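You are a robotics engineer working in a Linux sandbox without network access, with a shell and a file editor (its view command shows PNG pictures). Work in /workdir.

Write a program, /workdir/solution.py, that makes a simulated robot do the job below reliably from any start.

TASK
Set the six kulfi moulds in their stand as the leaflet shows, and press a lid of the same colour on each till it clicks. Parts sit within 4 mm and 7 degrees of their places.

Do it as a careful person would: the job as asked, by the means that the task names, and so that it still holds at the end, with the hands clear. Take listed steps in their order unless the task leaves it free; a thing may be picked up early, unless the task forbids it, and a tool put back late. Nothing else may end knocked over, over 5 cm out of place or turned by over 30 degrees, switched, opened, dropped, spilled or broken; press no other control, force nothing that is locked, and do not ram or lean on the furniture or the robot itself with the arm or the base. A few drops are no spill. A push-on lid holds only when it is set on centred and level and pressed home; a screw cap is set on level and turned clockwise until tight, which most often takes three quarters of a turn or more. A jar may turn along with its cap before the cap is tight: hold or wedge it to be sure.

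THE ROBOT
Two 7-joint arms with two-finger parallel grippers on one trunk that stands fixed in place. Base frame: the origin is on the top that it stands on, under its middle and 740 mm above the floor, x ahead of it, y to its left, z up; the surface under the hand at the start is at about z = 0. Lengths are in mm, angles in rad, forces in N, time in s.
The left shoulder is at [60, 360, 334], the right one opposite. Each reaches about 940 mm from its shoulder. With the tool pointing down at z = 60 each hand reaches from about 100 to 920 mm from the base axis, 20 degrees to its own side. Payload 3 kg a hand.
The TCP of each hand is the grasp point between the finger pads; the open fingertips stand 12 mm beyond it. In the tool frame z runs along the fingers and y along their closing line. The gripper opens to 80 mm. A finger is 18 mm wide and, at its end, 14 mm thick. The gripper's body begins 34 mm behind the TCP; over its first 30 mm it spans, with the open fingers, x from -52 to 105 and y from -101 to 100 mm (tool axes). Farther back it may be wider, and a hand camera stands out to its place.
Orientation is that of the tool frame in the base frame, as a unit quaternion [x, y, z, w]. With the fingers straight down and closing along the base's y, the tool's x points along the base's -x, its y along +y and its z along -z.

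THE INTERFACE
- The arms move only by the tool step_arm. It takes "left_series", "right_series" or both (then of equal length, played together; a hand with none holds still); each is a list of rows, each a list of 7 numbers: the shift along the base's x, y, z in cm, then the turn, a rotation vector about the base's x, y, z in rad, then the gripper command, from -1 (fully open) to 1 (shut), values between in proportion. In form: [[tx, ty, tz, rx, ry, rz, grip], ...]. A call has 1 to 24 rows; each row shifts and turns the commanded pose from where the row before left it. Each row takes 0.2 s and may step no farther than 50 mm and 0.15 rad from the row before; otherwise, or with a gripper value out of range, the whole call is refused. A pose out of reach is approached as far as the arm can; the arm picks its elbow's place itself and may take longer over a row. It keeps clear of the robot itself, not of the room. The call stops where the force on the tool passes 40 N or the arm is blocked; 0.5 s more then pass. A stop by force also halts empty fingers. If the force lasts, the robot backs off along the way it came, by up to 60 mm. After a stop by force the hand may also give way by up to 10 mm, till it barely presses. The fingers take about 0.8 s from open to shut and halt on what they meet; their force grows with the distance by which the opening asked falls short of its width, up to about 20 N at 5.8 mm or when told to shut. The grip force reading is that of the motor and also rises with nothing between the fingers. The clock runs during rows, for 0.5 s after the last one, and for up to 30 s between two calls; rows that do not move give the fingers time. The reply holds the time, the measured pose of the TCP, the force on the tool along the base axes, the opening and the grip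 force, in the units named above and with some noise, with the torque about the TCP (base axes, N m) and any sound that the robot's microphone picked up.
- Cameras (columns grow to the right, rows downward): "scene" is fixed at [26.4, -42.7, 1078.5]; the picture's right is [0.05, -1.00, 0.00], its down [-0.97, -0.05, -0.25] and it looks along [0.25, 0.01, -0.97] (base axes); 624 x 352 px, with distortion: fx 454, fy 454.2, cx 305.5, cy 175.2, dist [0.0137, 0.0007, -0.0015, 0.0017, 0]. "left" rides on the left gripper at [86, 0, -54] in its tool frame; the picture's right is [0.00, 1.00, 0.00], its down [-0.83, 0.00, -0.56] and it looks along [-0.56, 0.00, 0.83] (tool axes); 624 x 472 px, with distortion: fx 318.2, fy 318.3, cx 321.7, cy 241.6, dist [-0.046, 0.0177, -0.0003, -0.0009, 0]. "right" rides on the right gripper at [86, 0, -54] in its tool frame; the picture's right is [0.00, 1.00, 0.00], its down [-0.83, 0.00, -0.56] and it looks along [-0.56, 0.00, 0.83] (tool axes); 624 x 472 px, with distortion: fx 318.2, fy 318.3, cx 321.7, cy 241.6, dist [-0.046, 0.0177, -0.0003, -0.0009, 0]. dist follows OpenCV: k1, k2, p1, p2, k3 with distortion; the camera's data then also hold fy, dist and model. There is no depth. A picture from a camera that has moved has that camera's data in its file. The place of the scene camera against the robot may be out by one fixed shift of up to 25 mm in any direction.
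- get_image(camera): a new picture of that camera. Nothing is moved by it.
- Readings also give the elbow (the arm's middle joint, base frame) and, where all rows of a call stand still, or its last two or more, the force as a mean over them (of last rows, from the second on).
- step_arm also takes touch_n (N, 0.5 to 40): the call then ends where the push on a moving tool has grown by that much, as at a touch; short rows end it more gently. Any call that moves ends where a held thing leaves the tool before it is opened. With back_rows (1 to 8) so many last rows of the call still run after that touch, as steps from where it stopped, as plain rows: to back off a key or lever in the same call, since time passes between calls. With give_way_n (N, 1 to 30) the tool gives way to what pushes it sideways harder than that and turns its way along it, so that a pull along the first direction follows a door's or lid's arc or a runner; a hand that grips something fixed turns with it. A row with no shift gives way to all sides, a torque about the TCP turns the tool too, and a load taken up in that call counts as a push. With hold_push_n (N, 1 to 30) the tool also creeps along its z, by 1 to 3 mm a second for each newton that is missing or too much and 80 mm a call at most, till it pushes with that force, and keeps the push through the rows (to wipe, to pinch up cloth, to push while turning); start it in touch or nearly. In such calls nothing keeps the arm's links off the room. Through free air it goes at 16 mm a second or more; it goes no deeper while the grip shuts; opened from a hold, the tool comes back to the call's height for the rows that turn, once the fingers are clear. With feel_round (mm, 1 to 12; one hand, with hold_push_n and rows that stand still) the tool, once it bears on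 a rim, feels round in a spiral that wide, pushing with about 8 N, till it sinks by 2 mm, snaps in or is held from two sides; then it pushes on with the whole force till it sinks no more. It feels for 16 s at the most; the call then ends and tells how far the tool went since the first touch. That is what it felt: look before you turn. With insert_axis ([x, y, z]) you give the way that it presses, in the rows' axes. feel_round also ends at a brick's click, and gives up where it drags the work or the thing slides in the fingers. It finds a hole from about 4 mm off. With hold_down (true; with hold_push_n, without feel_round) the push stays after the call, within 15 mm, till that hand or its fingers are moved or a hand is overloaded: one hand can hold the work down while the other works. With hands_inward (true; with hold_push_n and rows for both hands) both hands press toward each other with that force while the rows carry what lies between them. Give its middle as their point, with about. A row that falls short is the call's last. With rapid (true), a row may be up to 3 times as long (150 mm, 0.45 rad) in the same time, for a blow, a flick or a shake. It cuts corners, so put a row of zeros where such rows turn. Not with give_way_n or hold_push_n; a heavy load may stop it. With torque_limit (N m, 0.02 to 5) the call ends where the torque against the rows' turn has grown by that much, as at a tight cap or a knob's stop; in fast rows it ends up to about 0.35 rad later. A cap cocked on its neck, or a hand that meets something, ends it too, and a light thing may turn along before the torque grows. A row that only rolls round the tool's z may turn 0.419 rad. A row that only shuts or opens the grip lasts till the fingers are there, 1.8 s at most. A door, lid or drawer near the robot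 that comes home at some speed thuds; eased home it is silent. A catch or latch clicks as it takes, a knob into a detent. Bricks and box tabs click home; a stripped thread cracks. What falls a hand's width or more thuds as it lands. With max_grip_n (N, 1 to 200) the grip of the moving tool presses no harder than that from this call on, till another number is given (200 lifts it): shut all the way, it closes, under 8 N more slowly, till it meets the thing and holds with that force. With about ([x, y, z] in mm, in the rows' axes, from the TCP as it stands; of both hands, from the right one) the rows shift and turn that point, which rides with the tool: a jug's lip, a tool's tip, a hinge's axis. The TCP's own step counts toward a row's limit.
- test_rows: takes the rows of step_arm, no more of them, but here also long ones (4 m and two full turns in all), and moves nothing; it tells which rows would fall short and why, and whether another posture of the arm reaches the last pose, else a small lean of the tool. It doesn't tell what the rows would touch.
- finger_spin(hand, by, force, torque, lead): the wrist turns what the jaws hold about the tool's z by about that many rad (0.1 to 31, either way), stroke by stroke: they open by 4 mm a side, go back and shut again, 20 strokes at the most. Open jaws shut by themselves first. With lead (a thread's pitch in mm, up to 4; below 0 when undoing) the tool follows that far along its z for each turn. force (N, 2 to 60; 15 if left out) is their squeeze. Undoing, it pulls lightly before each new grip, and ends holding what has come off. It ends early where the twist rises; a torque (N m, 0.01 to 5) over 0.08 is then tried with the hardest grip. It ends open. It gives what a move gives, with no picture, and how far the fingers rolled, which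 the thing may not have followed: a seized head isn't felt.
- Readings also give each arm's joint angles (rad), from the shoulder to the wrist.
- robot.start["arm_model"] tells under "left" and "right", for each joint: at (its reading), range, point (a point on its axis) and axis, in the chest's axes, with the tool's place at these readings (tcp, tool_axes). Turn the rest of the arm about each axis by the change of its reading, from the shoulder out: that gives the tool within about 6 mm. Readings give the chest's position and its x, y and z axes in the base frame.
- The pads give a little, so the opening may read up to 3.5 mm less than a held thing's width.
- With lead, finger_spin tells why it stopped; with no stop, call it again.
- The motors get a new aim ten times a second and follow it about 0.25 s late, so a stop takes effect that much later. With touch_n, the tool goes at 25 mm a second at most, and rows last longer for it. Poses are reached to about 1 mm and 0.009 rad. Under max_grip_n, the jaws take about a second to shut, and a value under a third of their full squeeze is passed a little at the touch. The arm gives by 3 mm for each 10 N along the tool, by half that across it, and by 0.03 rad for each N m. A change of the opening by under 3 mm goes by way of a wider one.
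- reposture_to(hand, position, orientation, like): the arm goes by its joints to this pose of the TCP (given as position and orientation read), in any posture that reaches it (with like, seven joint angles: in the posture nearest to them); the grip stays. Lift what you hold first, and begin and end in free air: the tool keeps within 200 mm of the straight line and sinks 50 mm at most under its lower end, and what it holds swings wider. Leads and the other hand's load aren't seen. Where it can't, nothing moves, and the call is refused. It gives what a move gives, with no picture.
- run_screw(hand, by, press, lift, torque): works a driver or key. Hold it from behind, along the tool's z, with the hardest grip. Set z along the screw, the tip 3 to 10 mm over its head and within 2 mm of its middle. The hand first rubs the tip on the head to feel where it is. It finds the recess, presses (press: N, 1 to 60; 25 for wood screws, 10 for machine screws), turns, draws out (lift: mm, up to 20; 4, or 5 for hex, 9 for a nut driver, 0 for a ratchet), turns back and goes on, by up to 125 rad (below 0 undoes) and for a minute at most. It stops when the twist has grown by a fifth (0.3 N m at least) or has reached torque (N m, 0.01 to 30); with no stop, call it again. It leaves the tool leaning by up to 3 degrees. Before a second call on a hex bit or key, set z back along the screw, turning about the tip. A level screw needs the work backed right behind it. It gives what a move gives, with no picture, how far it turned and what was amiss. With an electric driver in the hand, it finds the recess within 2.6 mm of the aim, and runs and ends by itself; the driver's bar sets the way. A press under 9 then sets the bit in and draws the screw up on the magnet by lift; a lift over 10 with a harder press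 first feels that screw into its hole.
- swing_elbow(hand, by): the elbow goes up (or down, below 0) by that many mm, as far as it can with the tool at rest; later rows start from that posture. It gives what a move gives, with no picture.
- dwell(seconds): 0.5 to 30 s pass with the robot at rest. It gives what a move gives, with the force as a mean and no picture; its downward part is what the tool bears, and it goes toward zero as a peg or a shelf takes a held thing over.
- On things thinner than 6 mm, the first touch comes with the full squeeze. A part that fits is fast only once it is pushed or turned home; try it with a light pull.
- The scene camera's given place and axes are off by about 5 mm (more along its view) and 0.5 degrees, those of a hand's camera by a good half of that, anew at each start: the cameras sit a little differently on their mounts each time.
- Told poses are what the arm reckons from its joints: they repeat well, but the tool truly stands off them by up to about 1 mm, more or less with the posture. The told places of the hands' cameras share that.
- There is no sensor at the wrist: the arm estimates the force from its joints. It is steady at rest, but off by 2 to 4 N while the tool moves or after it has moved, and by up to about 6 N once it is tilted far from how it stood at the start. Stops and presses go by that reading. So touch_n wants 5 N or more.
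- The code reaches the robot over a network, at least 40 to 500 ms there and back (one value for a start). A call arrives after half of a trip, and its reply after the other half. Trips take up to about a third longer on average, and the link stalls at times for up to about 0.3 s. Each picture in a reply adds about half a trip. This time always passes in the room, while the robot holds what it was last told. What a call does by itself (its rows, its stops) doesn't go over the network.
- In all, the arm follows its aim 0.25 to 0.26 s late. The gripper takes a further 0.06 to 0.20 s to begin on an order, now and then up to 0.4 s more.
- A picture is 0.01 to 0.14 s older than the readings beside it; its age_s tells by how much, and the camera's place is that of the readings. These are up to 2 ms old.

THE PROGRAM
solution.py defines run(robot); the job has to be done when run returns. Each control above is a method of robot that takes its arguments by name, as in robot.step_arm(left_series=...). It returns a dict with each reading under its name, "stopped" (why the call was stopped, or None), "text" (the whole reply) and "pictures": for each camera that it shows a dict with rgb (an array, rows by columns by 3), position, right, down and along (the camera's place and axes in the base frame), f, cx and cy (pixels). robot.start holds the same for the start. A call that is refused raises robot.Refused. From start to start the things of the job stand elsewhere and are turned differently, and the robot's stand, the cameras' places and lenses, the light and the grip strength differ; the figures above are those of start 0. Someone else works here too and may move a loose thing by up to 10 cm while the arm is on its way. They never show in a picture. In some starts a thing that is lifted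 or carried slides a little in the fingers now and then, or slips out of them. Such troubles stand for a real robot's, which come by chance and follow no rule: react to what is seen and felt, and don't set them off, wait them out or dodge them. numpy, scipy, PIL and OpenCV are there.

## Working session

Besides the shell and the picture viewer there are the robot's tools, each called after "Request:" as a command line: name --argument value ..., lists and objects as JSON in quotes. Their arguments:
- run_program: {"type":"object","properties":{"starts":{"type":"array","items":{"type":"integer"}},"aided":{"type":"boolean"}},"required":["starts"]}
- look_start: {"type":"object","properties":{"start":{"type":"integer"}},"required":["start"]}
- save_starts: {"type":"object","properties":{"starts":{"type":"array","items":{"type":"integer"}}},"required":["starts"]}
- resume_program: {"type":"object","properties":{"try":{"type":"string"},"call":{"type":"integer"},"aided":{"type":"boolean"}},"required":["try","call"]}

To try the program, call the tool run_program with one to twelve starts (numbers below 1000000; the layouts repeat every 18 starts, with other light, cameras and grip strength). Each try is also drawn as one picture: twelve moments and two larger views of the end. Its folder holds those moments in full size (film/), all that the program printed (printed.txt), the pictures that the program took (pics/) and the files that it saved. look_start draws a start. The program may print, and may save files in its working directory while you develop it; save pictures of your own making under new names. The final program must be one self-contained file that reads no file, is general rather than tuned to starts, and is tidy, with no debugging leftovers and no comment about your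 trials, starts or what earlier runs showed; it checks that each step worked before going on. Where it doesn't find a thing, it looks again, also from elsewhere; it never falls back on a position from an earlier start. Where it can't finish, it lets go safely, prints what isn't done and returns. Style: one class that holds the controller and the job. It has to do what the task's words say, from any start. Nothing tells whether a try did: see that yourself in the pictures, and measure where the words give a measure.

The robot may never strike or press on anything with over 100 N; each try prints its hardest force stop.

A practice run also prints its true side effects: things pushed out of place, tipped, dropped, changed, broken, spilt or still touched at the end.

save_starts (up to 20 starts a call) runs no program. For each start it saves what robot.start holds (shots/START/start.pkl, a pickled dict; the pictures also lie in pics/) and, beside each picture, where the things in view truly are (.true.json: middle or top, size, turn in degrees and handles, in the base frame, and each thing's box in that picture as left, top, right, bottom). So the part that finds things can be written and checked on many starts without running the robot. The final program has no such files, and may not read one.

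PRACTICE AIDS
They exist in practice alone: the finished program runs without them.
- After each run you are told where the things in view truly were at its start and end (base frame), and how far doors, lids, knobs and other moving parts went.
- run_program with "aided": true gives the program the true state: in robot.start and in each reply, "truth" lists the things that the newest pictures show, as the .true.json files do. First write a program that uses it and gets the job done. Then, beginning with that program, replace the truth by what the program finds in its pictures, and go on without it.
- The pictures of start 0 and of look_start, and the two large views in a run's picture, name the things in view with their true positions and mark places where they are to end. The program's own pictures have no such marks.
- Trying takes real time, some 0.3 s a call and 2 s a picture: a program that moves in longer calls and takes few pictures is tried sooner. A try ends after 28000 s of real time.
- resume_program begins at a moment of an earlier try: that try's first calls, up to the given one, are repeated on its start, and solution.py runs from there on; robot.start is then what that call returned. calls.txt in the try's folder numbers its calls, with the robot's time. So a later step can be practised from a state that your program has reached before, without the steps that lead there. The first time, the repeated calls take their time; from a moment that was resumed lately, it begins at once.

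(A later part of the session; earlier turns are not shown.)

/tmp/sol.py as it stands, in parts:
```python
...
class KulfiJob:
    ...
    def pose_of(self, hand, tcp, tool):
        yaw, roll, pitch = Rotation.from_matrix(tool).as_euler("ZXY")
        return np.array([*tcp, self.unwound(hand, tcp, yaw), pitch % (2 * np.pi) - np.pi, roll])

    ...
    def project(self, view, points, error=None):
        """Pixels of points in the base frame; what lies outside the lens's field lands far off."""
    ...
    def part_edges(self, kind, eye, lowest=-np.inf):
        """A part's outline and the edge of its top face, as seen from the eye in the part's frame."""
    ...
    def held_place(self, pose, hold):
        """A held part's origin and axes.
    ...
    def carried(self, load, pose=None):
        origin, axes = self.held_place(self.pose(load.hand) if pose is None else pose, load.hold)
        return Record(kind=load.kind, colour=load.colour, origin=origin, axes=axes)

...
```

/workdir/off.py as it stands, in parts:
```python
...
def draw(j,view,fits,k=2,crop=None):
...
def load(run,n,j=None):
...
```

```bash
cd /workdir && cat src/g_survey.py; sed -n 1,200p src/h_job.py
```

```text
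    # ------------------------------------------------------------------ getting to know the table

    def look_round(self):
        """Pictures from high over the table, from other places each time."""
        shift = [(0, 0, 0), (-30, 70, 0), (25, -50, 0), (-45, -90, -0.1)][self.surveys % 4]
        self.surveys += 1
        views = []
        for hand in sorted(SIDE, key=lambda hand: SIDE[hand] * self.pose(hand)[1]):
            self.park(hand)
        for hand in SIDE:
            for x, y, pitch in np.add(VIEWPOINTS, shift):
                self.move(hand, [self.viewpoint(hand, x, min(y, 450), pitch)])
                view = self.look(hand)
                carrying = self.held and self.held.hand == hand
                views.append(self.without(view, [self.carried(self.held)] if carrying else []))
            self.park(hand)
        return views

    def note_stand(self, values):
        """Keep the stand's pose, and move the parts that sit in it along."""
        stand = np.array([values[0], values[1], STAND_TOP, values[3]])
        for part in self.seated.values():
            part.origin = stand[:3] + self.turn(stand[3] - self.stand[3]) @ (part.origin - self.stand[:3])
        self.stand = stand

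    def find_stand(self, views):
        """Its back row stays the one that it was, and is at first the far one."""
        heading = -np.pi / 2 if self.stand is None else self.stand[3]
        fits = [self.find_level(view, self.filled_stand_edges, STAND_TOP, 2.0, heading) for view in views]
        best = max(fits, key=lambda fit: fit.support * fit.seen)
        if best.support * best.seen < 0.45:
            raise self.Setback("the stand isn't to be seen")
        self.note_stand(best.values)

    def find_trays(self, views):
        stand, fits = self.block(self.stand, np.add(STAND_HALF, 4)), []
        for view in (self.without(view, self.known_parts(), [stand]) for view in views):
            fits.append(self.find_level(view, self.tray_edges, TRAY_RIM, 0.3))
            fits += [self.fit(view, self.tray_edges, self.level_place, tray, (5, 5, 0.3, 0.03)) for tray in self.trays]
        self.trays = []
        for fit in sorted(fits, key=lambda fit: -fit.support * fit.seen):
            apart = all(np.linalg.norm((fit.values - tray)[:2]) > 170 for tray in self.trays)
            if apart and fit.support > 0.45 and fit.seen > 0.5:
                self.trays.append(fit.values)

    def calibrate(self, hand):
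        """Look at the stand with the wrist turned three ways, which shows how the camera sits."""
        self.park(OTHER[hand])
        views, world = [], self.obstacles(hand)
        for twist in (1.5, 0.0, -1.5):
            yaw = self.azimuth(hand, self.stand) + SIDE[hand] * twist
            poses = [np.array([*self.stand[:2], z, yaw, pitch, 0.0]) for z in (190, 240, 300) for pitch in (0.0, 0.4)]
            self.travel(hand, [[pose] for pose in poses if self.trouble(hand, world, [pose], 80.0) < 2.0])
            views.append(self.look(hand))
        for span in ((10, 10, 4, 0.04), (2, 2, 1, 0.01), (2, 2, 1, 0.01)):
            fits = [(view, self.fit(view, self.stand_edges, self.level_place, self.stand, span)) for view in views]
            if min(fit.support for _, fit in fits) < 0.45:
                self.mounts[hand].error = np.zeros(6)
                raise self.Setback("the stand isn't where it was")
            (x, y, yaw), misfit = self.adjust_mount(hand, fits)
            self.note_stand((x, y, STAND_TOP, yaw))
        if misfit > 0.6:
            self.mounts[hand].error = np.zeros(6)
            raise self.Setback(f"the {hand} camera's views of the stand disagree")
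        self.mounts[hand].known = True

    def find_parts(self, views):
        """Find the loose parts, and note those that have come to sit in their places."""
        self.parts = self.locate_parts([self.without(view, self.seated.values()) for view in views])
        for kind, colour in itertools.product(PROFILE, COLOURS):
            for _ in range(2 - sum((part.kind, part.colour) == (kind, colour)
                                   for part in filter(None, [*self.known_parts(), self.held]))):
                stray = self.find_stray([self.without(view, self.known_parts()) for view in views], kind, colour)
                self.parts += [stray] if stray else []
        for hole, part in itertools.product(range(len(HOLES)), self.parts):
            miss = part.origin - self.hole_centre(hole, SEATED[part.kind])
            if (np.linalg.norm(miss[:2]) < 7 and abs(miss[2]) < 9 and part.colour == self.leaflet.colours[hole]
                    and (part.kind == "mould" or hole in self.clicked)):
                part.origin, part.axes = part.origin - miss, np.eye(3)
                self.seated[hole, part.kind] = part
        self.parts = [part for part in self.parts if not any(part is other for other in self.seated.values())]

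    def survey(self):
        """Find the leaflet, the stand, the trays and the loose parts, and what else is in the way."""
        views = self.look_round()
        leaflets = [leaflet for leaflet in map(self.read_leaflet, views) if leaflet and leaflet.support > 0.5
                    and sorted(leaflet.colours) == sorted(2 * list(COLOURS))]
        self.leaflet = max(leaflets, key=lambda leaflet: leaflet.support * leaflet.seen, default=self.leaflet)
        if not self.leaflet:
            raise self.Setback("the leaflet can't be read")
        views = [self.without(view, bodies=[self.leaflet_points()]) for view in views]
        self.find_stand([view for view in views if self.eye(view)[1][2, 2] < -0.98])
        for hand in SIDE:
            if not self.mounts[hand].known:
                self.calibrate(hand)
        self.find_parts(views)
        self.find_trays(views)
        for part in self.parts:
            level = self.floor_at(part.origin) + HEIGHT[part.kind]
            if part.axes[2, 2] > 0.99 and abs(part.origin[2] - level) < 5:
                part.origin[2] = level
        self.clutter[:] = True
        for view in views:
            self.carve_clutter(view)

    # ------------------------------------------------------------------ a part in the fingers

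    def held_place(self, pose, hold):
        """A held part's origin and axes.

        The hold is its origin's offset from the TCP in its own axes, then the tool's pitch and roll
        at which it is upright.
        """
        axes = self.tool_axes(pose) @ self.tool_axes((0, 0, 0, 0, *hold[3:])).T
        return pose[:3] + axes @ hold[:3], axes

    def hold_of(self, pose, part):
        """The hold that the fingers get on a part when they shut at this pose."""
        x, _, z = part.axes[:, 2] @ self.tool_axes(pose)
        hold = np.array([0.0, 0.0, 0.0, np.arctan2(x, -z), 0.0])
        hold[:3] = (part.origin - pose[:3]) @ self.held_place(pose, hold)[1] * (1, 0, 1)
        return hold

    def carried(self, load, pose=None):
        origin, axes = self.held_place(self.pose(load.hand) if pose is None else pose, load.hold)
        return Record(kind=load.kind, colour=load.colour, origin=origin, axes=axes)

    def pose_for(self, hold, origin, yaw):
        """The tool's pose that has a held part upright with its origin here."""
        return np.array([*(origin - self.turn(yaw) @ hold[:3]), yaw, *hold[3:]])

    def fingertips(self, pose):
        """The height of the lower fingertip at a pose."""
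        return pose[2] - np.abs(self.tool_axes(pose)[2]) @ (9, 40, 12)

    def holds(self):
        return self.held is not None and abs(self.gap(self.held.hand) - 2 * RADIUS[self.held.kind] + 4) < 9

    def check_hold(self):
        if not self.holds():
            raise self.Setback(f"the {self.held.colour} {self.held.kind} isn't in the fingers")

    def measure_hold(self, view):
        """See how the part sits in the fingers; tell whether that is about as it was thought to."""
        def fit(guess, span):
            return self.fit(view, lambda eye: self.part_edges(load.kind, eye),
                            lambda hold: self.held_place(pose, hold), guess, span)

        self.check_hold()
        load, pose = self.held, self.pose_of(view.hand, view.tcp, view.tool)
        narrow, wide = (1.5, 0.7, 1.5, 0.02, 0.01), (6, 1, 6, 0.12, 0.02)
        best = fit(load.hold, narrow)
        for pitch, slide in itertools.product((0.0, -0.2, 0.2, -0.4, 0.4, -0.6, 0.6), (0.0, -9.0, 9.0)):
            other = fit(fit(load.hold + (0, 0, slide, pitch, 0), wide).values, narrow)
            best = other if other.support > best.support + 0.05 + 0.2 * abs(pitch) else best
            if best.support > 0.45:
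                break
        if best.support < 0.35:
            load.misses += 1
            if load.misses > MISSES:  # it is only on its way to be put down
                return True
            raise self.Setback(f"the {load.colour} {load.kind} sits oddly in the fingers")
        change, load.hold = best.values - load.hold, best.values
        return np.linalg.norm(change[:3]) < 5 and abs(change[3]) < 0.1

    def let_go(self, lift):
        """Open the fingers a little and draw the hand straight up."""
        hand, self.held = self.held.hand, None
        self.set_fingers(hand, self.gap(hand) + 11)
        self.move(hand, [self.pose(hand) + lift * RISE], step=25.0)
        return hand

    # ------------------------------------------------------------------ fetching

    def setting_options(self, hand, world, kind, hole, hold):
        """Ways to bring a part with this hold down on its place: (cost, poses from the first look to the end)."""
        target, options = self.hole_centre(hole, SEATED[kind]), []
        for yaw in self.yaws(hand, target):
            seated = self.pose_for(hold, target, yaw)
            poses = [seated + 92 * RISE, seated]
            if kind == "lid":  # first a little beyond, where the camera sees the rim past the lid
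                beyond = (58 - 15 * hold[3]) * np.array([np.cos(yaw), np.sin(yaw), 0, 0, 0, 0])
                poses = [seated + 35 * RISE + beyond, seated + 65 * RISE, seated]
            options.append((self.trouble(hand, world, poses, 2 * RADIUS[kind] + 10), poses))
        return options

    def grasps(self, hand, part, pitch):
        """Poses with the fingers across a part's axis, and pitched against it by this much: (cost, pose)."""
        axis, floor = part.axes[:, 2], self.body(part)[:, 2].min()
        lean = Rotation.align_vectors([axis], [UP])[0].as_matrix()
        leeway = 7.0 if self.lying(part) else 14.0  # by which the fingers may stay higher, to miss a tray's rim
        depths = [GRIP_DEPTH[part.kind], *([45.0] if part.kind == "mould" and abs(pitch) >= 1.5 else [])]
        for depth, yaw in itertools.product(depths, np.arctan2(axis[1], axis[0]) + np.radians(np.arange(0, 360, 10))):
            pose = self.pose_of(hand, part.origin - depth * axis, lean @ self.tool_axes((0, 0, 0, yaw, pitch, 0)))
            if abs(pose[4]) < 1.05 and abs(pose[5]) < 0.4:
                cost = 0.4 * abs(pitch) + 0.4 * abs(pose[4]) + 3 * abs(pose[5]) + 0.02 * (depth - depths[0])
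                cost += 2.0 * (pitch in CROSS_PITCHES)
                over_floor, over_rim = (z - self.fingertips(pose) for z in (floor + 2, TRAY_RIM + 1.5))
                if over_floor < leeway:
                    yield cost, pose + max(0.0, over_floor) * RISE
                if 0 < over_rim < leeway and (abs(pitch) < 0.25 or self.lying(part)):
                    yield cost + 1.5, pose + over_rim * RISE

    def grasp_options(self, part, hole):
        """Ways to take a part such that it can be set on its place too, the best first: (hand, poses)."""
        found = []
        for hand in SIDE:
            world = self.obstacles(hand, but=[part, self.seated.get((hole, "mould"))])
            options = []
            for pitch in PITCHES + (CROSS_PITCHES if part.axes[2, 2] < 0.95 else ()):
                setting = None
                for cost, grasp in self.grasps(hand, part, pitch):
                    hover = np.r_[grasp[:2], max(HOVER[part.kind], grasp[2] + 70), grasp[3:]]
                    cost += self.trouble(hand, world, [grasp, (grasp + hover) / 2, hover], OPENING[part.kind])
                    if cost < np.inf:
                        setting = setting or self.setting_options(hand, world, part.kind, hole,
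                                                                  self.hold_of(grasp, part))
                        cost += min(2.5, *(0.5 * option[0] for option in setting))
                        cost += self.screening(hand, world, hover, part) + max(0, -SIDE[hand] * grasp[1]) / 120
                        options.append((cost, [hover, grasp]))
            found += [(cost, hand, poses) for cost, poses in self.best_few(options)]
        return [(hand, poses) for _, hand, poses in sorted(found, key=lambda option: option[0])]

    def suits(self, part, hole, kind):
        return (part.kind, part.colour) == (kind, self.leaflet.colours[hole])

    def approach(self, kind, hole):
        """Bring a hand over a part that suits this hole; tell the part, the hand and its poses there and below."""
        colour = self.leaflet.colours[hole]
        parts = [part for part in self.parts if self.suits(part, hole, kind)]
        for part in sorted(parts, key=lambda part: np.linalg.norm(part.origin - self.stand[:3])):
            for hand, poses in self.grasp_options(part, hole):
                self.grip[hand] = 1 - OPENING[kind] / 40
                if self.try_travel(hand, poses):
                    return part, hand, poses
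        raise self.Setback(f"no loose {colour} {kind} is {'within reach' if parts else 'to be seen'}")

    def clear_view(self, view, part):
        """The view with the held part masked, and those that stand between the camera and this one."""
        def distance(other):
            return np.linalg.norm((other.origin - self.eye(view)[0])[:2])

        nearer = [other for other in self.known_parts() if distance(other) < distance(part) - 20]
        return self.without(view, nearer + ([self.carried(self.held)] if self.held else []))

    def at_height(self, view, part, z):
        """Slide a fitted part along a steep line of sight to the height at which it has to be."""
        ray = part.origin - self.eye(view)[0]
        if ray[2] < -0.6 * np.linalg.norm(ray):
            part.origin = part.origin + ray * (z - part.origin[2]) / ray[2]
        return part

    def sight(self, view, part, span):
        """Bring a loose part's pose up to date from a near view; tell how far it has shifted and tilted."""
        view = self.clear_view(view, part)
        seen = self.fit_loose(view, self.fit_loose(view, part, span, 0.03 * span[0]), (1, 1, 1), 0.03)
        if seen.score < 0.55 and span[0] > 5:
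            other = self.fit_loose(view, self.fit_any_way(view, part.kind, self.middle(part))[0], (1, 1, 1), 0.03)
            seen = other if other.score > max(seen.score + 0.1, 0.55) and other.seen > 0.6 else seen
        if part.axes[2, 2] > 0.999:
            level = self.fit_part(view, part.kind, self.upright_place, part.origin, span)
            z = self.floor_at(level.origin) + HEIGHT[part.kind]
            if level.score > seen.score - 0.14:
                seen = self.at_height(view, level, z) if abs(level.origin[2] - z) < 3.0 else level
        if seen.score < 0.35 or seen.colour != part.colour:
            raise self.Setback(f"the {part.colour} {part.kind} isn't where it was")
        shift, tilt = seen.origin - part.origin, np.linalg.norm(seen.axes[:, 2] - part.axes[:, 2])
        part.origin, part.axes = seen.origin, seen.axes
        return shift, tilt

    def fetch(self, kind, hole):
        """Take up a part of the colour that belongs in this hole."""
        for _ in range(3):
            part, hand, (hover, grasp) = self.approach(kind, hole)
            view = self.look(hand)
            shift, tilt = self.sight(view, part, (8, 8, 4))
            if np.linalg.norm(shift) < 4 and tilt < 0.1:
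                break
        upside_down = kind == "lid" and self.hollowness(view, part) > 0.15
        self.move(hand, [grasp + np.r_[shift, 0, 0, 0]], step=20.0, touch_n=9)
        if np.linalg.norm(self.sight(self.look(hand), part, (3, 3, 1))[0][:2]) > 3.5:
            raise self.Setback(f"the {part.colour} {kind} has shifted")
        self.grasp(hand, part)
        self.parts = [other for other in self.parts if other is not part]
        self.held.misses = MISSES if upside_down else 0
        pose = self.pose(hand)
        self.move(hand, [np.r_[pose[:2], hover[2], pose[3:]]], step=25.0)
        self.check_hold()
        if upside_down and abs(self.held.hold[3]) < 0.7:
            self.hand_over()

    def grasp(self, hand, part):
        """Shut the fingers on a part, and make sure by their gap that they have it and nothing else."""
        self.set_fingers(hand, 0.0)
        if not -10 < self.gap(hand) - 2 * RADIUS[part.kind] < 1.2:
            raise self.Setback(f"the fingers didn't shut on the {part.colour} {part.kind} as they should")
        self.held = Record(kind=part.kind, colour=part.colour, hand=hand, misses=0,
                           hold=self.hold_of(self.pose(hand), part))

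    def hand_over(self):
        """Turn the held lid over: the other hand takes it from the opposite side, with its fingers crosswise."""
        def face_other_hand(hand, tcp, pitch):
            tool = self.tool_axes((0, 0, 0, SIDE[hand] * np.pi / 2, np.pi / 2 + pitch, np.pi / 4))
            if not self.swing(hand, tcp, tool, MEETING_POSTURE[hand]):
```

```bash
cd /workdir && sed -n 200,420p src/h_job.py; cat debug_tail.py; cat build.sh; cat off.py; cat ed.py
```

```text
            if not self.swing(hand, tcp, tool, MEETING_POSTURE[hand]):
                raise self.Setback("the hands can't meet")

        giver, taker = self.held.hand, OTHER[self.held.hand]
        aside = np.array([0.0, SIDE[giver], 0.0, 0.0, 0.0, 0.0])
        self.park(giver)
        self.set_fingers(taker, OPENING["lid"])
        face_other_hand(giver, np.array(MEETING), self.held.hold[3])
        self.measure_hold(self.look(giver))
        lid = self.turned_over(self.carried(self.held))
        tcp = lid.origin - GRIP_DEPTH["lid"] * lid.axes[:, 2]
        face_other_hand(taker, tcp - 130 * aside[:3], 0.0)
        self.move(taker, [np.r_[tcp, self.pose(taker)[3:]]], step=20.0, touch_n=9)
        self.grasp(taker, lid)
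        self.set_fingers(giver, OPENING["lid"])
        self.move(giver, [self.pose(giver) + 130 * aside], step=20.0)
        self.park(giver)
        self.park(taker)
        self.check_hold()

    # ------------------------------------------------------------------ carrying

    def carry(self, options):
        """Carry the held part to the start of the best of the options(); give the view from there, or None."""
        for _ in range(4):
            hand = self.held.hand
            if not any(self.try_travel(hand, poses) for _, poses in self.best_few(options(), 8)):
                return None
            view = self.look(hand)
            if self.measure_hold(view):
                return view
        raise self.Setback(f"the {self.held.colour} {self.held.kind} keeps sliding in the fingers")

    def carry_to(self, hole):
        load = self.held
        world = self.obstacles(load.hand, but=[self.seated.get((hole, "mould"))])
        return self.carry(lambda: self.setting_options(load.hand, world, load.kind, hole, load.hold))

    def free_spots(self, hand, world):
        """Roomy patches of the table within easy reach, well apart from each other."""
        spots = SPACE[:, :, 0][(np.abs(SPACE[:, :, 0, 0] - 430) < 200) & (np.abs(SPACE[:, :, 0, 1]) < 500)]
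        low = np.vstack([world.points[world.points[:, 2] < 150], world.clutter])
        room = KDTree(low[:, :2]).query(spots[:, :2])[0]
        worth = np.minimum(room, 110) - 0.2 * np.linalg.norm(spots - (440, SIDE[hand] * 150, 0), axis=1)
        chosen = []
        for k in np.argsort(-worth):
            if room[k] > 45 and len(chosen) < 8 and all(np.linalg.norm(spots[k] - spot) > 80 for spot in chosen):
                chosen.append(spots[k])
        return chosen

    def resting_pose(self, load, spot, yaw, pitch):
        """The tool's pose that has a held part over a spot, with it or the fingers just short of touching."""
        pose = self.pose_for(np.r_[load.hold[:3], pitch, load.hold[4]], spot, yaw)
        lowest = min(self.body(self.carried(load, pose))[:, 2].min(), self.fingertips(pose))
        return pose + (self.floor_at(spot) + 4 - lowest) * RISE

    def resting_options(self, world, load):
        """Ways to bring a held part down on a free patch of the table: (cost, poses)."""
        for spot, tilt in itertools.product(self.free_spots(load.hand, world), RESTS[load.kind]):
            for yaw in self.yaws(load.hand, spot)[::2]:
                down = self.resting_pose(load, spot, yaw, load.hold[3] - np.copysign(tilt, load.hold[3]))
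                poses = [down + 100 * RISE, down + 50 * RISE, down]
                yield self.trouble(load.hand, world, poses, self.gap(load.hand) + 14, load) + 4 * tilt, poses

    def put_down(self):
        """Leave the held part in the open, as upright as the hand allows, where it can be taken anew."""
        load, hand = self.held, self.held.hand
        world = self.obstacles(hand)
        if not self.carry(lambda: self.resting_options(world, load)):
            raise self.Setback(f"there is no room to put the {load.colour} {load.kind} down")
        down = self.resting_pose(load, self.carried(load).origin, *self.pose(hand)[3:5])
        self.move(hand, [down + 8 * RISE], step=20.0, touch_n=9)
        self.glide(hand, [down - 7 * RISE], step=3.0, touch_n=6)
        part = self.carried(load)
        if not self.lying(part):
            part.origin[2], part.axes = self.floor_at(part.origin) + HEIGHT[part.kind], np.eye(3)
        self.parts.append(part)
        self.let_go(100.0)

    # ------------------------------------------------------------------ setting

    def sight_stand(self, view):
        """Bring the stand's pose up to date from a near view."""
        view = self.without(view, [*self.known_parts(), self.carried(self.held)])
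        fit = self.fit(view, self.stand_edges, self.level_place, self.stand, (6, 6, 0.3, 0.04))
        if fit.support < 0.5:
            raise self.Setback("the stand isn't where it was")
        self.note_stand(fit.values)

    def sight_seated(self, view, hole, kind, span):
        """Make sure by sight that a part sits in its place, and note where exactly."""
        centre = self.hole_centre(hole, SEATED[kind])
        part = self.seated.pop((hole, kind), Record(origin=centre))
        view = self.clear_view(view, part)
        seen = self.fit_part(view, kind, self.upright_place, np.r_[part.origin[:2], centre[2]], span,
                             STAND_TOP + 4 - SEATED["mould"])
        if (seen.score < 0.35 or seen.colour != self.leaflet.colours[hole] or abs(seen.origin[2] - centre[2]) > 4
                or np.linalg.norm((self.at_height(view, seen, centre[2]).origin - centre)[:2]) > 5):
            raise self.Setback(f"the {self.leaflet.colours[hole]} {kind} isn't seen to sit in its place")
        self.seated[hole, kind] = seen

    def seat_mould(self, view, hole):
        """Lower the held mould into its hole till it stands on the floor of the stand."""
        self.sight_stand(view)
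        hand, hold = self.held.hand, self.held.hold
        seated = self.pose_for(hold, self.hole_centre(hole, SEATED["mould"]), self.pose(hand)[3])
        self.move(hand, [seated + 85 * RISE])
        self.settle(hand, seated + 47 * RISE, 0.8)
        self.glide(hand, [seated - 3 * RISE], step=5.0, touch_n=7)
        if self.pose(hand)[2] > seated[2] + 4:
            raise self.Setback("the mould met something on its way into the hole")
        self.sight_seated(self.look(self.let_go(80.0)), hole, "mould", (3, 3, 3))

    def press_lid(self, view, hole):
        """Centre the held lid on its mould and press it on till it clicks; without a click, lift it again."""
        self.sight_seated(view, hole, "mould", (4, 4, 0.05))
        hand, home = self.held.hand, np.r_[self.seated[hole, "mould"].origin[:2], SEATED["lid"]]
        self.move(hand, [self.pose_for(self.held.hold, home + 16 * UP, self.pose(hand)[3])], step=15.0)
        self.measure_hold(self.look(hand))
        seated = self.pose_for(self.held.hold, home, self.pose(hand)[3])
        self.settle(hand, seated + 14 * RISE, 0.35)
        self.heard.clear()
        self.glide(hand, [np.r_[self.pose(hand)[:2], seated[2] - 6, self.pose(hand)[3:]]], step=2.0, touch_n=14)
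        if any("snap" in sound or "click" in sound for sound in self.heard):
            self.clicked.add(hole)
            self.sight_seated(self.look(self.let_go(65.0)), hole, "lid", (3, 3, 3))
        else:
            self.held.misses += 1
            self.failures.append((hand, self.pose(hand)))
            self.move(hand, [self.pose(hand) + 45 * RISE], step=15.0)
            self.measure_hold(self.look(hand))

    # ------------------------------------------------------------------ the job

    def draw_back(self):
        """Open the hands that hold nothing, and take both up from the work."""
        if not self.holds():
            self.held = None
        for hand in SIDE:
            pose = self.pose(hand)
            if not (self.held and self.held.hand == hand):
                self.set_fingers(hand, min(80.0, max(self.gap(hand) + 10, 60.0)))
            if pose[2] < 170:
                self.move(hand, [np.r_[pose[:2], 175.0, pose[3:]]], step=25.0)

    def do_step(self, hole, kind):
        """Fetch a part and set it in its place, taking it anew if the first hold doesn't allow that."""
        if self.held and not self.suits(self.held, hole, kind):
            self.put_down()
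        for _ in range(5):
            if not self.held:
                self.fetch(kind, hole)
            view = self.carry_to(hole) if self.held.misses < MISSES else None
            if view:
                (self.seat_mould if kind == "mould" else self.press_lid)(view, hole)
            else:
                self.put_down()
            if (hole, kind) in self.seated:
                return
        raise self.Setback(f"the {kind} won't go into its place")

    def undone(self):
        """The steps that are left, in the leaflet's order."""
        return [(hole, kind) for kind in PROFILE for hole in range(len(HOLES)) if (hole, kind) not in self.seated]

    def next_step(self, setbacks):
        """Within a row the order is free: first what is in the hand or has landed on the stand, last what gave trouble."""
        def rank(step):
            on_stand = any(self.suits(part, *step) and self.middle(part)[2] > STAND_TOP + 4 for part in self.parts)
            return not (self.held and self.suits(self.held, *step)), setbacks[step], not on_stand

        hole, kind = self.undone()[0]
        return min((step for step in self.undone() if (step[0] // 3, step[1]) == (hole // 3, kind)), key=rank)

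    def work(self):
        """Do the steps in their order; after a setback, look over the table again."""
        setbacks, surveyed = Counter(), False
        while self.undone() and setbacks[self.next_step(setbacks)] < TRIES:
            step = self.next_step(setbacks)
            try:
                if surveyed:
                    self.do_step(*step)
                else:
                    self.draw_back()
                    self.survey()
                    surveyed = True
            except (self.Setback, self.robot.Refused) as setback:
                print(f"At the {step[1]} of the {PLACES[step[0]]} hole: {setback}.")
                self.failures += [(hand, self.pose(hand)) for hand in SIDE]
                setbacks[step] += 1
                surveyed = False

    def run(self):
        for hand in SIDE:
            pose = self.pose(hand)
            self.glide(hand, [np.r_[pose[:2], max(pose[2], HIGH + 10), pose[3:]]])
        self.work()
        with suppress(self.Setback, self.robot.Refused):
            self.draw_back()
            if self.held:
                self.put_down()
        for hand in SIDE:
            with suppress(self.Setback, self.robot.Refused):
                self.park(hand)
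        left = [f"the {kind} of the {PLACES[hole]} hole" for hole, kind in self.undone()]
        print(f"Not done: {', '.join(left)}." if left else "All six moulds are in the stand with their lids on.")


def run(robot):
    KulfiJob(robot).run()


import pickle, time, traceback, functools
np.set_printoptions(precision=2, suppress=True, linewidth=200)
class Dbg(KulfiJob):
    n = 0
    def log(self, *a):
        with open('log.txt', 'a') as f: print(f"[{self.reading['time_s']:6.1f}]", *a, file=f)
    def send(self, hand, rows, **o):
        r = super().send(hand, rows, **o)
        self.log('send', hand, len(rows), o, self.pose(hand), 'F', self.reading[hand+'_force'], 'gap', self.gap(hand), self.reading.get('heard') or '', r or '')
        return r
    def in_reach(self, hand, goals):
        r = super().in_reach(hand, goals)
        if not r: self.log('not in reach', hand, np.array(goals).tolist())
        return r
    def look(self, hand):
        r = self.robot.get_image(camera=hand); p = r['pictures'][hand]
        self.n += 1; self.truth = r.get('truth')
        state = {k: getattr(self, k) for k in ('stand', 'trays', 'held', 'mounts', 'parts', 'seated', 'leaflet', 'clutter', 'grip')}
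        pickle.dump(dict(hand=hand, pic=p, reading={k: v for k, v in self.reading.items() if k != 'pictures'}, truth=self.truth, state=state), open(f'view{self.n:03d}.pkl', 'wb'))
        self.log('look', self.n, hand)
        if self.truth:
            c = self.pose(hand)[:3]
            for t in self.truth:
                if 'mould' in t['name'] and (np.hypot(*(c[:2] - t['centre'][:2])) < 40 or t['tilt'] > 5): self.log('    truth', t['name'], t['centre'], t['foot_top_z'], 'tilt', t['tilt'])
        return self.make_view(hand, p, self.pose(hand)[:3], self.gap(hand))
    def fit_part(self, view, kind, *a, **k):
        r = super().fit_part(view, kind, *a, **k)
        who = traceback.extract_stack()[-2].name
        if who == '<listcomp>': who = traceback.extract_stack()[-3].name
        if who == 'fit_loose': who = ''.join(f.name for f in traceback.extract_stack()[-4:-2])
        if 'find_' not in who: self.log('   ', who, kind, r.colour, r.values, r.origin if len(r.values) > 3 else '', 'sup %.2f score %.2f seen %.2f' % (r.support, r.score, r.seen))
        return r
    def measure_hold(self, view):
        r = super().measure_hold(view); self.log('    hold', self.held.hold, r); return r
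    def swing(self, hand, *a):
        r = super().swing(hand, *a); self.log('swing', hand, r, self.pose(hand), self.reading[hand + '_joint angles'], self.reading[hand + '_elbow'], self.reading.get('stopped') or ''); return r
    def put_down(self):
        self.log('put_down'); return super().put_down()
    def draw_back(self):
        self.log('draw_back'); return super().draw_back()
    def note_stand(self, v):
        super().note_stand(v); self.log('    stand', self.stand)
    def survey(self):
        t = time.time()
        try: super().survey()
        finally: self.log('survey', round(time.time() - t), [(p.kind, p.colour, p.origin.round().astype(int).tolist(), *([p.axes[:, 2]] if p.axes[2, 2] < .999 else [])) for p in self.parts], self.trays, [m.error * [1, 1, 1, 1e3, 1e3, 1e3] for m in self.mounts.values()])
    def do_step(self, *a):
        self.log('==== step', a); return super().do_step(*a)

class Timed:
    def __init__(s, r): s.r = r; s.t = {}; s.start = r.start; s.Refused = r.Refused
    def __getattr__(s, k):
        def f(**a):
            t = time.time()
            try: return getattr(s.r, k)(**a)
            finally: s.t[k] = round(s.t.get(k, 0) + time.time() - t, 2)
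        return f

def run(robot):
    t = time.time(); robot = Timed(robot); j = Dbg(robot)
    try: j.run()
    finally: print('real', round(time.time() - t), robot.t, 'cpu', round(time.process_time()), 'views', j.n)
#!/bin/sh
cd /workdir; cat src/*.py > solution.py
[ "$1" = final ] || cat debug_tail.py >> solution.py
[ "$1" = drop ] && cat drop_tail.py >> solution.py
python -m py_compile solution.py && wc -l solution.py
import pickle,glob,types,numpy as np,cv2,time
from scipy.spatial.transform import Rotation
np.set_printoptions(precision=2,suppress=True,linewidth=200)
src=''.join(open(f).read() for f in sorted(glob.glob('/workdir/src/*.py')))
M=types.ModuleType('sol'); exec(compile(src,'sol','exec'),M.__dict__); open('/tmp/sol.py','w').write(src)
def job(start):
    s=pickle.load(open(f'/workdir/shots/{start}/start.pkl','rb')) if isinstance(start,int) else start
    r=types.SimpleNamespace(start=s)
    if '__init__' in M.KulfiJob.__dict__: return M.KulfiJob(r)
    j=M.KulfiJob(); j.robot=r
    j.pose=lambda h:(np.array(s[h+'_position']),Rotation.from_quat(s[h+'_orientation']).as_matrix())
    j.mounts={h:j.set_up_camera(h) for h in M.HANDS}
    return j
def survey(i):
    j=job(i); D=pickle.load(open(glob.glob(f'/workdir/runs/*_start{i}/survey.pkl')[0],'rb'))
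    V={k:j.make_view(d['hand'],d['pic'],d['pose'][0],80) for k,d in D.items()}
    T={}
    for d in D.values():
        for t in d['truth']: T[(t['name'],round(t['centre'][0]/8),round(t['centre'][1]/8))]=t
    return j,V,list(T.values()),D
def draw(j,view,fits,k=2,crop=None):
    im=cv2.resize((np.clip(view.rgb,0,1)*255).astype(np.uint8),None,fx=k,fy=k,interpolation=cv2.INTER_CUBIC)
    for f in fits:
        if not hasattr(f,'local'): continue
        o,a=f.place
        for p,w in zip(j.project(view,o+f.local@a.T),f.weight):
            cv2.circle(im,tuple(np.round((p+.5)*k-.5).astype(int)),1,(0,255,255) if w>.3 else (255,0,0),-1)
    if crop is not None:
        c=((crop[0]+.5)*k).astype(int); r=crop[1]*k; im=np.pad(im,((r,r),(r,r),(0,0))); im=im[c[1]:c[1]+2*r,c[0]:c[0]+2*r]
    return im[...,::-1]
def calib(j,V,st):
    out={}
    for h in M.HANDS:
        g=list(st)
        for it in range(3):
            fits=[(V[k],j.fit(V[k],j.stand_edges,j.level_place,g,(6,6,4,.03) if it==0 else (2,2,1,.01))) for k in V if k.startswith(h[0].upper()+'c')]
            p,res=j.adjust_mount(h,fits); g=[*p[:2],46,p[2]]
        out[h]=(p,res,fits)
    return out
def load(run,n,j=None):
    d=pickle.load(open(f'/workdir/runs/{run}/view{n:03d}.pkl','rb'))
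    if j is None:
        j=job(0)
        for k,v in d['state'].items(): setattr(j,k,v)
    j.reading=d['reading']; h=d['hand']
    v=j.make_view(h,d['pic'],j.pose(h)[:3],j.gap(h)); v.truth=d['truth']
    return j,v
def sub(f,a,b):
    s=open(f).read(); assert s.count(a)==1,(f,a,s.count(a)); open(f,'w').write(s.replace(a,b))
def between(f,a,b,new):
    s=open(f).read(); i=s.index(a); k=s.index(b,i) if b else len(s); open(f,'w').write(s[:i]+new+s[k:])
H,B,C,D,T,P,S,J=['/workdir/src/%s.py'%n for n in 'a_head b_arms c_cam d_parts e_table f_plan g_survey h_job'.split()]
```

```bash
cd /workdir && ls runs/016_start42 | head -20; cat runs/016_start42/printed.txt | cut -c1-300; grep -n "step\|stand\|survey\|touch_n\|hold\|draw_back" runs/016_start42/log.txt | cut -c1-260 | head -150
```

```text
calls.txt
film
film.png
log.txt
pics
printed.txt
solution.py
view001.pkl
view002.pkl
view003.pkl
view004.pkl
view005.pkl
view006.pkl
view007.pkl
view008.pkl
view009.pkl
view010.pkl
view011.pkl
view012.pkl
view013.pkl
At the mould of the back right hole: the stand isn't where it was.
At the mould of the back middle hole: the stand isn't where it was.
At the mould of the front right hole: the left hand didn't arrive: stopped in row 5 (left hand): the held thing left the tool; the commanded pose is now the measured one.
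At the mould of the front right hole: the mould met something on its way into the hole.
At the mould of the front right hole: the mould met something on its way into the hole.
At the mould of the front right hole: the mould met something on its way into the hole.
At the mould of the front right hole: the mould met something on its way into the hole.
At the mould of the front right hole: the mould met something on its way into the hole.
At the mould of the front right hole: the mould met something on its way into the hole.
Not done: the mould of the front right hole, the lid of the back right hole, the lid of the back middle hole, the lid of the back left hole, the lid of the front right hole, the lid of the front middle hole, the lid of the front left hole.
real 1113 {'step_arm': 584.03, 'get_image': 186.57, 'test_rows': 148.69, 'reposture_to': 7.0} cpu 147 views 116
3:[   2.2] draw_back
24:[  23.8]     stand [ 355.83 -104.57   46.     -1.57]
31:[  38.1] survey 59 [] [] [array([0., 0., 0., 0., 0., 0.]), array([0., 0., 0., 0., 0., 0.])]
32:[  38.1] draw_back
54:[  62.5]     stand [ 356.31 -104.3    46.     -1.57]
61:[  75.8] survey 63 [] [] [array([0., 0., 0., 0., 0., 0.]), array([0., 0., 0., 0., 0., 0.])]
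62:[  75.8] draw_back
85:[ 105.9]     stand [ 355.92 -104.89   46.     -1.57]
92:[ 121.3]     stand [ 360.17 -100.12   46.     -1.57]
93:[ 121.3]     stand [360.05 -99.95  46.    -1.57]
94:[ 121.3]     stand [360.05 -99.95  46.    -1.57]
102:[ 136.1]     stand [ 359.94 -100.     46.     -1.57]
103:[ 136.1]     stand [ 359.94 -100.     46.     -1.57]
104:[ 136.1]     stand [ 359.94 -100.     46.     -1.57]
105:[ 136.1] survey 93 [('mould', 'green', [326, 261, 82]), ('mould', 'green', [319, 152, 82]), ('mould', 'pink', [497, 230, 78]), ('mould', 'yellow', [387, 184, 82]), ('lid', 'pink', [402, -385, 20]), ('lid', 'green', [375, -304, 20]), ('lid', 'green', [489, 
106:[ 136.1] ==== step (2, 'mould')
113:[ 160.9] send left 6 {'touch_n': 9} [387.   183.9   71.4   -0.17   0.    -0.  ] F [1.3, 0.8, 2.1] gap 64.0  
122:[ 166.4]     hold [ 3.38 -0.52  9.59 -0.   -0.  ] True
123:[ 166.4]     stand [ 359.9  -100.     46.     -1.57]
126:[ 172.1] send left 11 {'touch_n': 7} [394.5  -25.7   74.4   -0.86  -0.01  -0.  ] F [1.2, -0.9, 1.8] gap 43.5  stopped in row 11 (left hand): the force on the tool changed by as much as was asked; the commanded pose now lies on the row's line, as far along 
131:[ 175.1] ==== step (0, 'mould')
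138:[ 190.4] send right 6 {'touch_n': 9} [198.2  -89.3   66.2    1.05   0.2   -0.  ] F [1.1, 0.8, 2.8] gap 64.0  
147:[ 196.0]     hold [ 0.86 -0.11 12.3   0.2   0.  ] True
148:[ 196.0]     stand [ 359.98 -100.16   46.     -1.57]
151:[ 201.4] send right 11 {'touch_n': 7} [ 395.5  -172.7    72.9     0.69    0.2    -0.  ] F [2.3, 1.3, 3.4] gap 43.2  stopped in row 11 (right hand): the force on the tool changed by as much as was asked; the commanded pose now lies on the row's line, as far
156:[ 204.0] ==== step (1, 'mould')
163:[ 218.1] send left 6 {'touch_n': 9} [320.8  152.3   69.6   -0.87   0.    -0.  ] F [1.9, 0.5, 3.1] gap 64.5  
172:[ 224.6]     hold [-0.38 -0.12 12.7   0.    0.  ] True
173:[ 224.6]     stand [359.92 -99.73  46.    -1.57]
176:[ 230.3] send left 12 {'touch_n': 7} [397.6  -99.7   72.7   -1.46   0.     0.  ] F [1.7, 1.5, 2.5] gap 43.2  stopped in row 12 (left hand): the force on the tool changed by as much as was asked; the commanded pose now lies on the row's line, as far along a
181:[ 232.8] ==== step (3, 'mould')
187:[ 243.1] send left 6 {'touch_n': 9} [224.7  273.7   66.4   -1.74   1.     0.  ] F [0.3, 0.9, 3.8] gap 64.0  
194:[ 247.0] draw_back
218:[ 276.2]     stand [ 359.46 -100.71   46.     -1.57]
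219:[ 276.2] survey 57 [('mould', 'green', [327, 261, 82]), ('lid', 'green', [488, -370, 16]), ('lid', 'green', [376, -305, 20]), ('mould', 'pink', [496, 231, 78]), ('mould', 'yellow', [238, 272, 78]), ('lid', 'yellow', [224, -403, 16]), ('lid', 'pink', [402, 
220:[ 276.2] ==== step (4, 'mould')
226:[ 301.1] send left 6 {'touch_n': 9} [326.9  259.    70.3   -0.7    0.34  -0.  ] F [-0.5, 0.4, 2.8] gap 63.7  
235:[ 308.9]     hold [-1.14 -0.04 15.36  0.36 -0.  ] True
236:[ 308.9]     stand [ 360.08 -100.1    46.     -1.57]
239:[ 314.2] send left 11 {'touch_n': 7} [323.2  -99.9   73.3   -2.98   0.36  -0.01] F [0.5, -0.6, 4.0] gap 43.5  stopped in row 11 (left hand): the force on the tool changed by as much as was asked; the commanded pose now lies on the row's line, as far along 
244:[ 316.8] ==== step (5, 'mould')
250:[ 330.7] send left 6 {'touch_n': 9} [498.5  230.6   65.7   -0.35  -0.    -0.  ] F [0.7, 0.8, 1.7] gap 63.5  
259:[ 336.4]     hold [ 0.01 -0.02 12.75  0.01 -0.  ] True
260:[ 336.4]     stand [ 360.05 -100.06   46.     -1.57]
263:[ 341.8] send left 11 {'touch_n': 7} [325.1  -28.    72.6   -0.81   0.    -0.  ] F [0.9, 0.3, 2.2] gap 43.5  stopped in row 11 (left hand): the force on the tool changed by as much as was asked; the commanded pose now lies on the row's line, as far along a
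268:[ 344.4] ==== step (3, 'mould')
274:[ 354.0] send left 6 {'touch_n': 9} [237.9  273.2   66.6   -0.69   0.65   0.  ] F [-1.2, 0.0, 2.8] gap 63.7  
283:[ 360.6]     hold [-0.25  0.09 18.01  0.66 -0.  ] False
288:[ 362.6]     hold [-0.27  0.08 18.2   0.66 -0.  ] True
289:[ 362.6]     stand [360.17 -99.95  46.    -1.57]
292:[ 368.0] send left 12 {'touch_n': 7} [ 324.1  -172.5    73.8    -2.16    0.66    0.  ] F [0.9, -1.0, 3.6] gap 43.7  stopped in row 11 (left hand): the force on the tool changed by as much as was asked; the commanded pose now lies on the row's line, as far 
293:[ 368.0] draw_back
313:[ 390.8]     stand [ 359.33 -100.56   46.     -1.57]
314:[ 390.8] survey 61 [('lid', 'pink', [401, -386, 20]), ('lid', 'green', [375, -304, 20]), ('lid', 'green', [488, -369, 16]), ('lid', 'pink', [221, -201, 16]), ('lid', 'yellow', [224, -404, 16]), ('lid', 'yellow', [225, -316, 16])] [array([ 369.56, -383.32, 
315:[ 390.8] ==== step (3, 'mould')
320:[ 409.7]     hold [-0.24  0.11 18.32  0.66 -0.  ] True
321:[ 409.7]     stand [360.09 -99.81  46.    -1.57]
324:[ 414.9] send left 12 {'touch_n': 7} [ 324.   -172.3    73.5    -2.16    0.66   -0.01] F [2.9, -1.0, 2.5] gap 43.7  stopped in row 11 (left hand): the force on the tool changed by as much as was asked; the commanded pose now lies on the row's line, as far 
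325:[ 414.9] draw_back
347:[ 439.1]     stand [ 359.28 -100.44   46.     -1.57]
348:[ 439.1] survey 59 [('lid', 'green', [375, -305, 20]), ('lid', 'green', [488, -370, 16]), ('lid', 'pink', [402, -384, 20]), ('lid', 'pink', [221, -202, 16]), ('lid', 'yellow', [225, -315, 16]), ('lid', 'yellow', [224, -404, 16])] [array([ 369.54, -382.6 , 
349:[ 439.1] ==== step (3, 'mould')
354:[ 457.5]     hold [-0.14  0.15 18.19  0.66 -0.01] True
355:[ 457.5]     stand [ 360.17 -100.01   46.     -1.57]
358:[ 462.6] send left 11 {'touch_n': 7} [ 324.1  -172.4    73.5    -2.16    0.66   -0.01] F [0.7, -0.5, 2.3] gap 43.7  stopped in row 10 (left hand): the force on the tool changed by as much as was asked; the commanded pose now lies on the row's line, as far 
359:[ 462.6] draw_back
381:[ 488.1]     stand [ 359.37 -100.76   46.     -1.57]
382:[ 488.1] survey 55 [('lid', 'green', [376, -303, 20]), ('lid', 'pink', [402, -385, 20]), ('lid', 'green', [488, -368, 16]), ('lid', 'yellow', [224, -404, 16]), ('lid', 'pink', [221, -202, 16]), ('lid', 'yellow', [225, -316, 16])] [array([ 369.52, -383.06, 
383:[ 488.1] ==== step (3, 'mould')
388:[ 506.6]     hold [-0.12  0.17 18.35  0.66 -0.01] True
389:[ 506.6]     stand [359.81 -99.83  46.    -1.57]
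393:[ 512.8] send left 11 {'touch_n': 7} [ 323.7  -171.5    73.7    -2.16    0.66   -0.01] F [-0.7, -0.4, 3.3] gap 43.7  stopped in row 10 (left hand): the force on the tool changed by as much as was asked; the commanded pose now lies on the row's line, as far
394:[ 512.8] draw_back
416:[ 538.6]     stand [ 358.9  -100.9    46.     -1.57]
417:[ 538.6] survey 66 [('lid', 'green', [488, -368, 16]), ('lid', 'yellow', [224, -403, 16]), ('lid', 'green', [375, -304, 20]), ('lid', 'yellow', [223, -316, 16]), ('lid', 'pink', [402, -386, 20]), ('lid', 'pink', [220, -202, 16])] [array([ 369.07, -382.62, 
418:[ 538.6] ==== step (3, 'mould')
423:[ 557.9]     hold [-0.03  0.18 18.28  0.67 -0.01] True
424:[ 557.9]     stand [ 359.89 -100.04   46.     -1.57]
427:[ 563.1] send left 11 {'touch_n': 7} [ 323.9  -172.6    73.7    -2.15    0.66   -0.01] F [-0.3, -0.7, 2.0] gap 43.7  stopped in row 10 (left hand): the force on the tool changed by as much as was asked; the commanded pose now lies on the row's line, as far
428:[ 563.1] draw_back
448:[ 586.2]     stand [ 359.19 -100.58   46.     -1.57]
449:[ 586.2] survey 56 [('lid', 'green', [375, -304, 20]), ('lid', 'pink', [402, -386, 20]), ('lid', 'green', [489, -369, 16]), ('lid', 'pink', [221, -201, 16]), ('lid', 'yellow', [225, -316, 16]), ('lid', 'yellow', [224, -404, 16])] [array([ 369.72, -383.49, 
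450:[ 586.2] ==== step (3, 'mould')
455:[ 604.6]     hold [-0.01  0.2  18.56  0.67 -0.01] True
456:[ 604.6]     stand [ 359.95 -100.18   46.     -1.57]
459:[ 609.8] send left 11 {'touch_n': 7} [ 323.3  -172.2    73.4    -2.15    0.67   -0.01] F [1.0, -1.0, 4.0] gap 43.7  stopped in row 10 (left hand): the force on the tool changed by as much as was asked; the commanded pose now lies on the row's line, as far 
460:[ 609.8] draw_back
466:[ 616.6]     hold [-0.19  0.23 19.41  0.67 -0.01] True
467:[ 621.3] send left 6 {'touch_n': 9} [380.7  229.4   74.6   -0.56   0.67  -0.01] F [-0.9, 1.9, 2.4] gap 43.7  
468:[ 622.6] send left 7 {'touch_n': 6} [380.6  229.8   70.5   -0.56   0.67  -0.01] F [0.2, 1.5, 3.8] gap 43.7  stopped in row 3 (left hand): the force on the tool changed by as much as was asked; the commanded pose now lies on the row's line, as far along as 
```

```bash
cd /workdir && sed -n 22,32p runs/016_start42/log.txt | cut -c1-220; sed -n 268,296p runs/016_start42/log.txt | cut -c1-220; sed -n 460,480p runs/016_start42/log.txt | cut -c1-220
```

```text
[  23.8] send right 8 {} [ 390.3  -419.8   349.3    -0.      0.6    -0.01] F [1.8, 2.6, 1.1] gap 79.9  
[  23.8] look 8 right
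[  23.8]     stand [ 355.83 -104.57   46.     -1.57]
[  31.6] send left 14 {} [ 356.  -103.8  189.4    0.5    0.     0. ] F [1.5, -0.3, 1.0] gap 79.9  
[  31.6] look 9 left
[  34.9] send left 12 {} [ 356.2 -105.2  190.1   -1.    -0.     0. ] F [1.2, -1.1, 0.8] gap 79.9  
[  34.9] look 10 left
[  38.1] send left 12 {} [ 356.3  -103.5   190.2    -2.51   -0.     -0.  ] F [2.1, 0.9, 2.5] gap 79.9  
[  38.1] look 11 left
[  38.1] survey 59 [] [] [array([0., 0., 0., 0., 0., 0.]), array([0., 0., 0., 0., 0., 0.])]
[  38.1] draw_back
[ 344.4] ==== step (3, 'mould')
[ 349.1] send left 8 {} [239.2  272.   165.1   -0.7    0.65   0.  ] F [-1.5, 1.1, 1.4] gap 63.7  
[ 349.1] look 67 left
[ 349.1]     fetchsight mould yellow [237.75 272.98  39.95  -0.     0.02] [238.48 273.1   78.95] sup 0.94 score 0.94 seen 1.00
[ 349.1]     fetchsight mould yellow [237.69 272.91  39.94  -0.     0.  ] [238.5  273.11  78.93] sup 0.93 score 0.93 seen 1.00
[ 349.1]     sight mould yellow [238.14 273.23  79.55]  sup 0.93 score 0.93 seen 1.00
[ 354.0] send left 6 {'touch_n': 9} [237.9  273.2   66.6   -0.69   0.65   0.  ] F [-1.2, 0.0, 2.8] gap 63.7  
[ 354.0] look 68 left
[ 354.0]     fetchsight mould yellow [238.82 272.76  39.25  -0.     0.  ] [238.85 272.78  78.25] sup 0.71 score 0.71 seen 0.75
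[ 354.0]     fetchsight mould yellow [238.82 272.76  39.29  -0.    -0.  ] [238.85 272.78  78.29] sup 0.71 score 0.71 seen 0.75
[ 354.0]     sight mould yellow [238.85 272.78  78.26]  sup 0.71 score 0.71 seen 0.75
[ 355.7] send left 1 {} [237.9  273.2   66.6   -0.69   0.65   0.  ] F [-0.8, 0.5, 2.3] gap 43.7  
[ 357.3] send left 5 {} [237.1  273.6  164.4   -0.69   0.66  -0.  ] F [-1.0, 2.7, 1.3] gap 43.7  
[ 360.6] send left 13 {} [ 325.4  -171.5   165.     -2.33    0.65   -0.  ] F [1.2, -1.0, 0.5] gap 43.7  
[ 360.6] look 69 left
[ 360.6]     hold [-0.25  0.09 18.01  0.66 -0.  ] False
[ 360.6] not in reach left [[323.75945252185954, -172.07083115812557, 158.9907161218687, -2.680958011634344, 0.6607046630781266, -0.001078651420423006], [323.75945252185954, -172.07083115812557, 66.9907161218687, -2.6809
[ 360.6] not in reach left [[323.75945252185954, -172.07083115812557, 165.0, -2.680958011634344, 0.6607046630781266, -0.001078651420423006], [323.75945252185954, -172.07083115812557, 158.9907161218687, -2.680958011634344
[ 362.6] send left 3 {} [ 323.5  -172.4   159.5    -2.16    0.66   -0.  ] F [0.0, 0.7, 0.2] gap 43.7  
[ 362.6] look 70 left
[ 362.6]     hold [-0.27  0.08 18.2   0.66 -0.  ] True
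[ 362.6]     stand [360.17 -99.95  46.    -1.57]
[ 363.9] send left 2 {} [ 324.3  -171.9   151.5    -2.16    0.66   -0.  ] F [2.1, -0.6, 1.6] gap 43.7  
[ 365.3] send left 4 {} [ 324.   -172.5   114.3    -2.16    0.66   -0.  ] F [1.8, -1.0, 1.2] gap 43.7  
[ 368.0] send left 12 {'touch_n': 7} [ 324.1  -172.5    73.8    -2.16    0.66    0.  ] F [0.9, -1.0, 3.6] gap 43.7  stopped in row 11 (left hand): the force on the tool changed by as much as was asked; the commanded pose
[ 368.0] draw_back
[ 370.1] send left 6 {} [ 323.7  -172.5   174.7    -2.16    0.67    0.  ] F [1.0, -1.2, 0.9] gap 43.7  
[ 371.1] send right 1 {} [ 390.3 -420.3  350.6   -0.     0.6   -0. ] F [2.1, 1.0, 2.8] gap 74.2  
[ 375.2] send left 17 {} [389.2  419.8  350.4    0.     0.59   0.  ] F [1.2, 1.0, 0.5] gap 43.7  
[ 609.8] draw_back
[ 611.6] send left 6 {} [ 322.9  -171.9   174.9    -2.15    0.67   -0.01] F [0.2, -0.7, 0.7] gap 43.7  
[ 612.4] send right 1 {} [ 389.1  -419.5   349.7    -0.      0.6    -0.01] F [2.2, 0.3, 1.6] gap 79.9  
[ 612.4] put_down
[ 616.6] send left 12 {} [380.5  229.8  167.    -0.57   0.67  -0.01] F [0.0, 1.9, -0.8] gap 43.7  
[ 616.6] look 116 left
[ 616.6]     hold [-0.19  0.23 19.41  0.67 -0.01] True
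[ 621.3] send left 6 {'touch_n': 9} [380.7  229.4   74.6   -0.56   0.67  -0.01] F [-0.9, 1.9, 2.4] gap 43.7  
[ 622.6] send left 7 {'touch_n': 6} [380.6  229.8   70.5   -0.56   0.67  -0.01] F [0.2, 1.5, 3.8] gap 43.7  stopped in row 3 (left hand): the force on the tool changed by as much as was asked; the commanded pose now lies
[ 624.0] send left 1 {} [380.6  229.8   70.4   -0.56   0.67  -0.01] F [0.1, 1.9, 3.6] gap 54.8  
[ 625.8] send left 6 {} [380.3  229.8  170.7   -0.56   0.67  -0.01] F [0.1, 1.5, 0.2] gap 54.8  
[ 627.9] send left 7 {} [390.2 420.2 350.3  -0.    0.6  -0. ] F [1.4, 1.7, 0.9] gap 54.8  
```

```bash
cd /workdir && cat > t50.py <<'EOF'
from off import *
import sys
run,n=sys.argv[1],int(sys.argv[2])
j,v=load(run,n)
load_=j.held; pose=j.pose_of(v.hand,v.tcp,v.tool)
print('hold',load_.hold)
def fit(guess,span): return j.fit(v,lambda eye:j.part_edges(load_.kind,eye),lambda hold:j.held_place(pose,hold),guess,span)
narrow, wide = (1.5, 0.7, 1.5, 0.02, 0.01), (6, 1, 6, 0.12, 0.02)
a=fit(load_.hold,narrow); print(a.values,a.support,a.seen)
b=fit(fit(load_.hold,wide).values,narrow); print(b.values,b.support,b.seen)
c=j.project(v,j.carried(load_).origin[None])[0]
ims=[draw(j,v,f,4,(c+(0,10),110)) for f in ([],[a],[b])]
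cv2.imwrite('v/a.png',np.hstack(ims)[::1,::1])
EOF
python t50.py 016_start42 69
```

```text
hold [ 1.14  0.   11.4   0.65  0.  ]
[ 0.99  0.07 11.98  0.65 -0.  ] 0.7449087 0.47058823529411764
[-0.25  0.09 18.01  0.66 -0.  ] 0.92156345 0.43529411764705883
```

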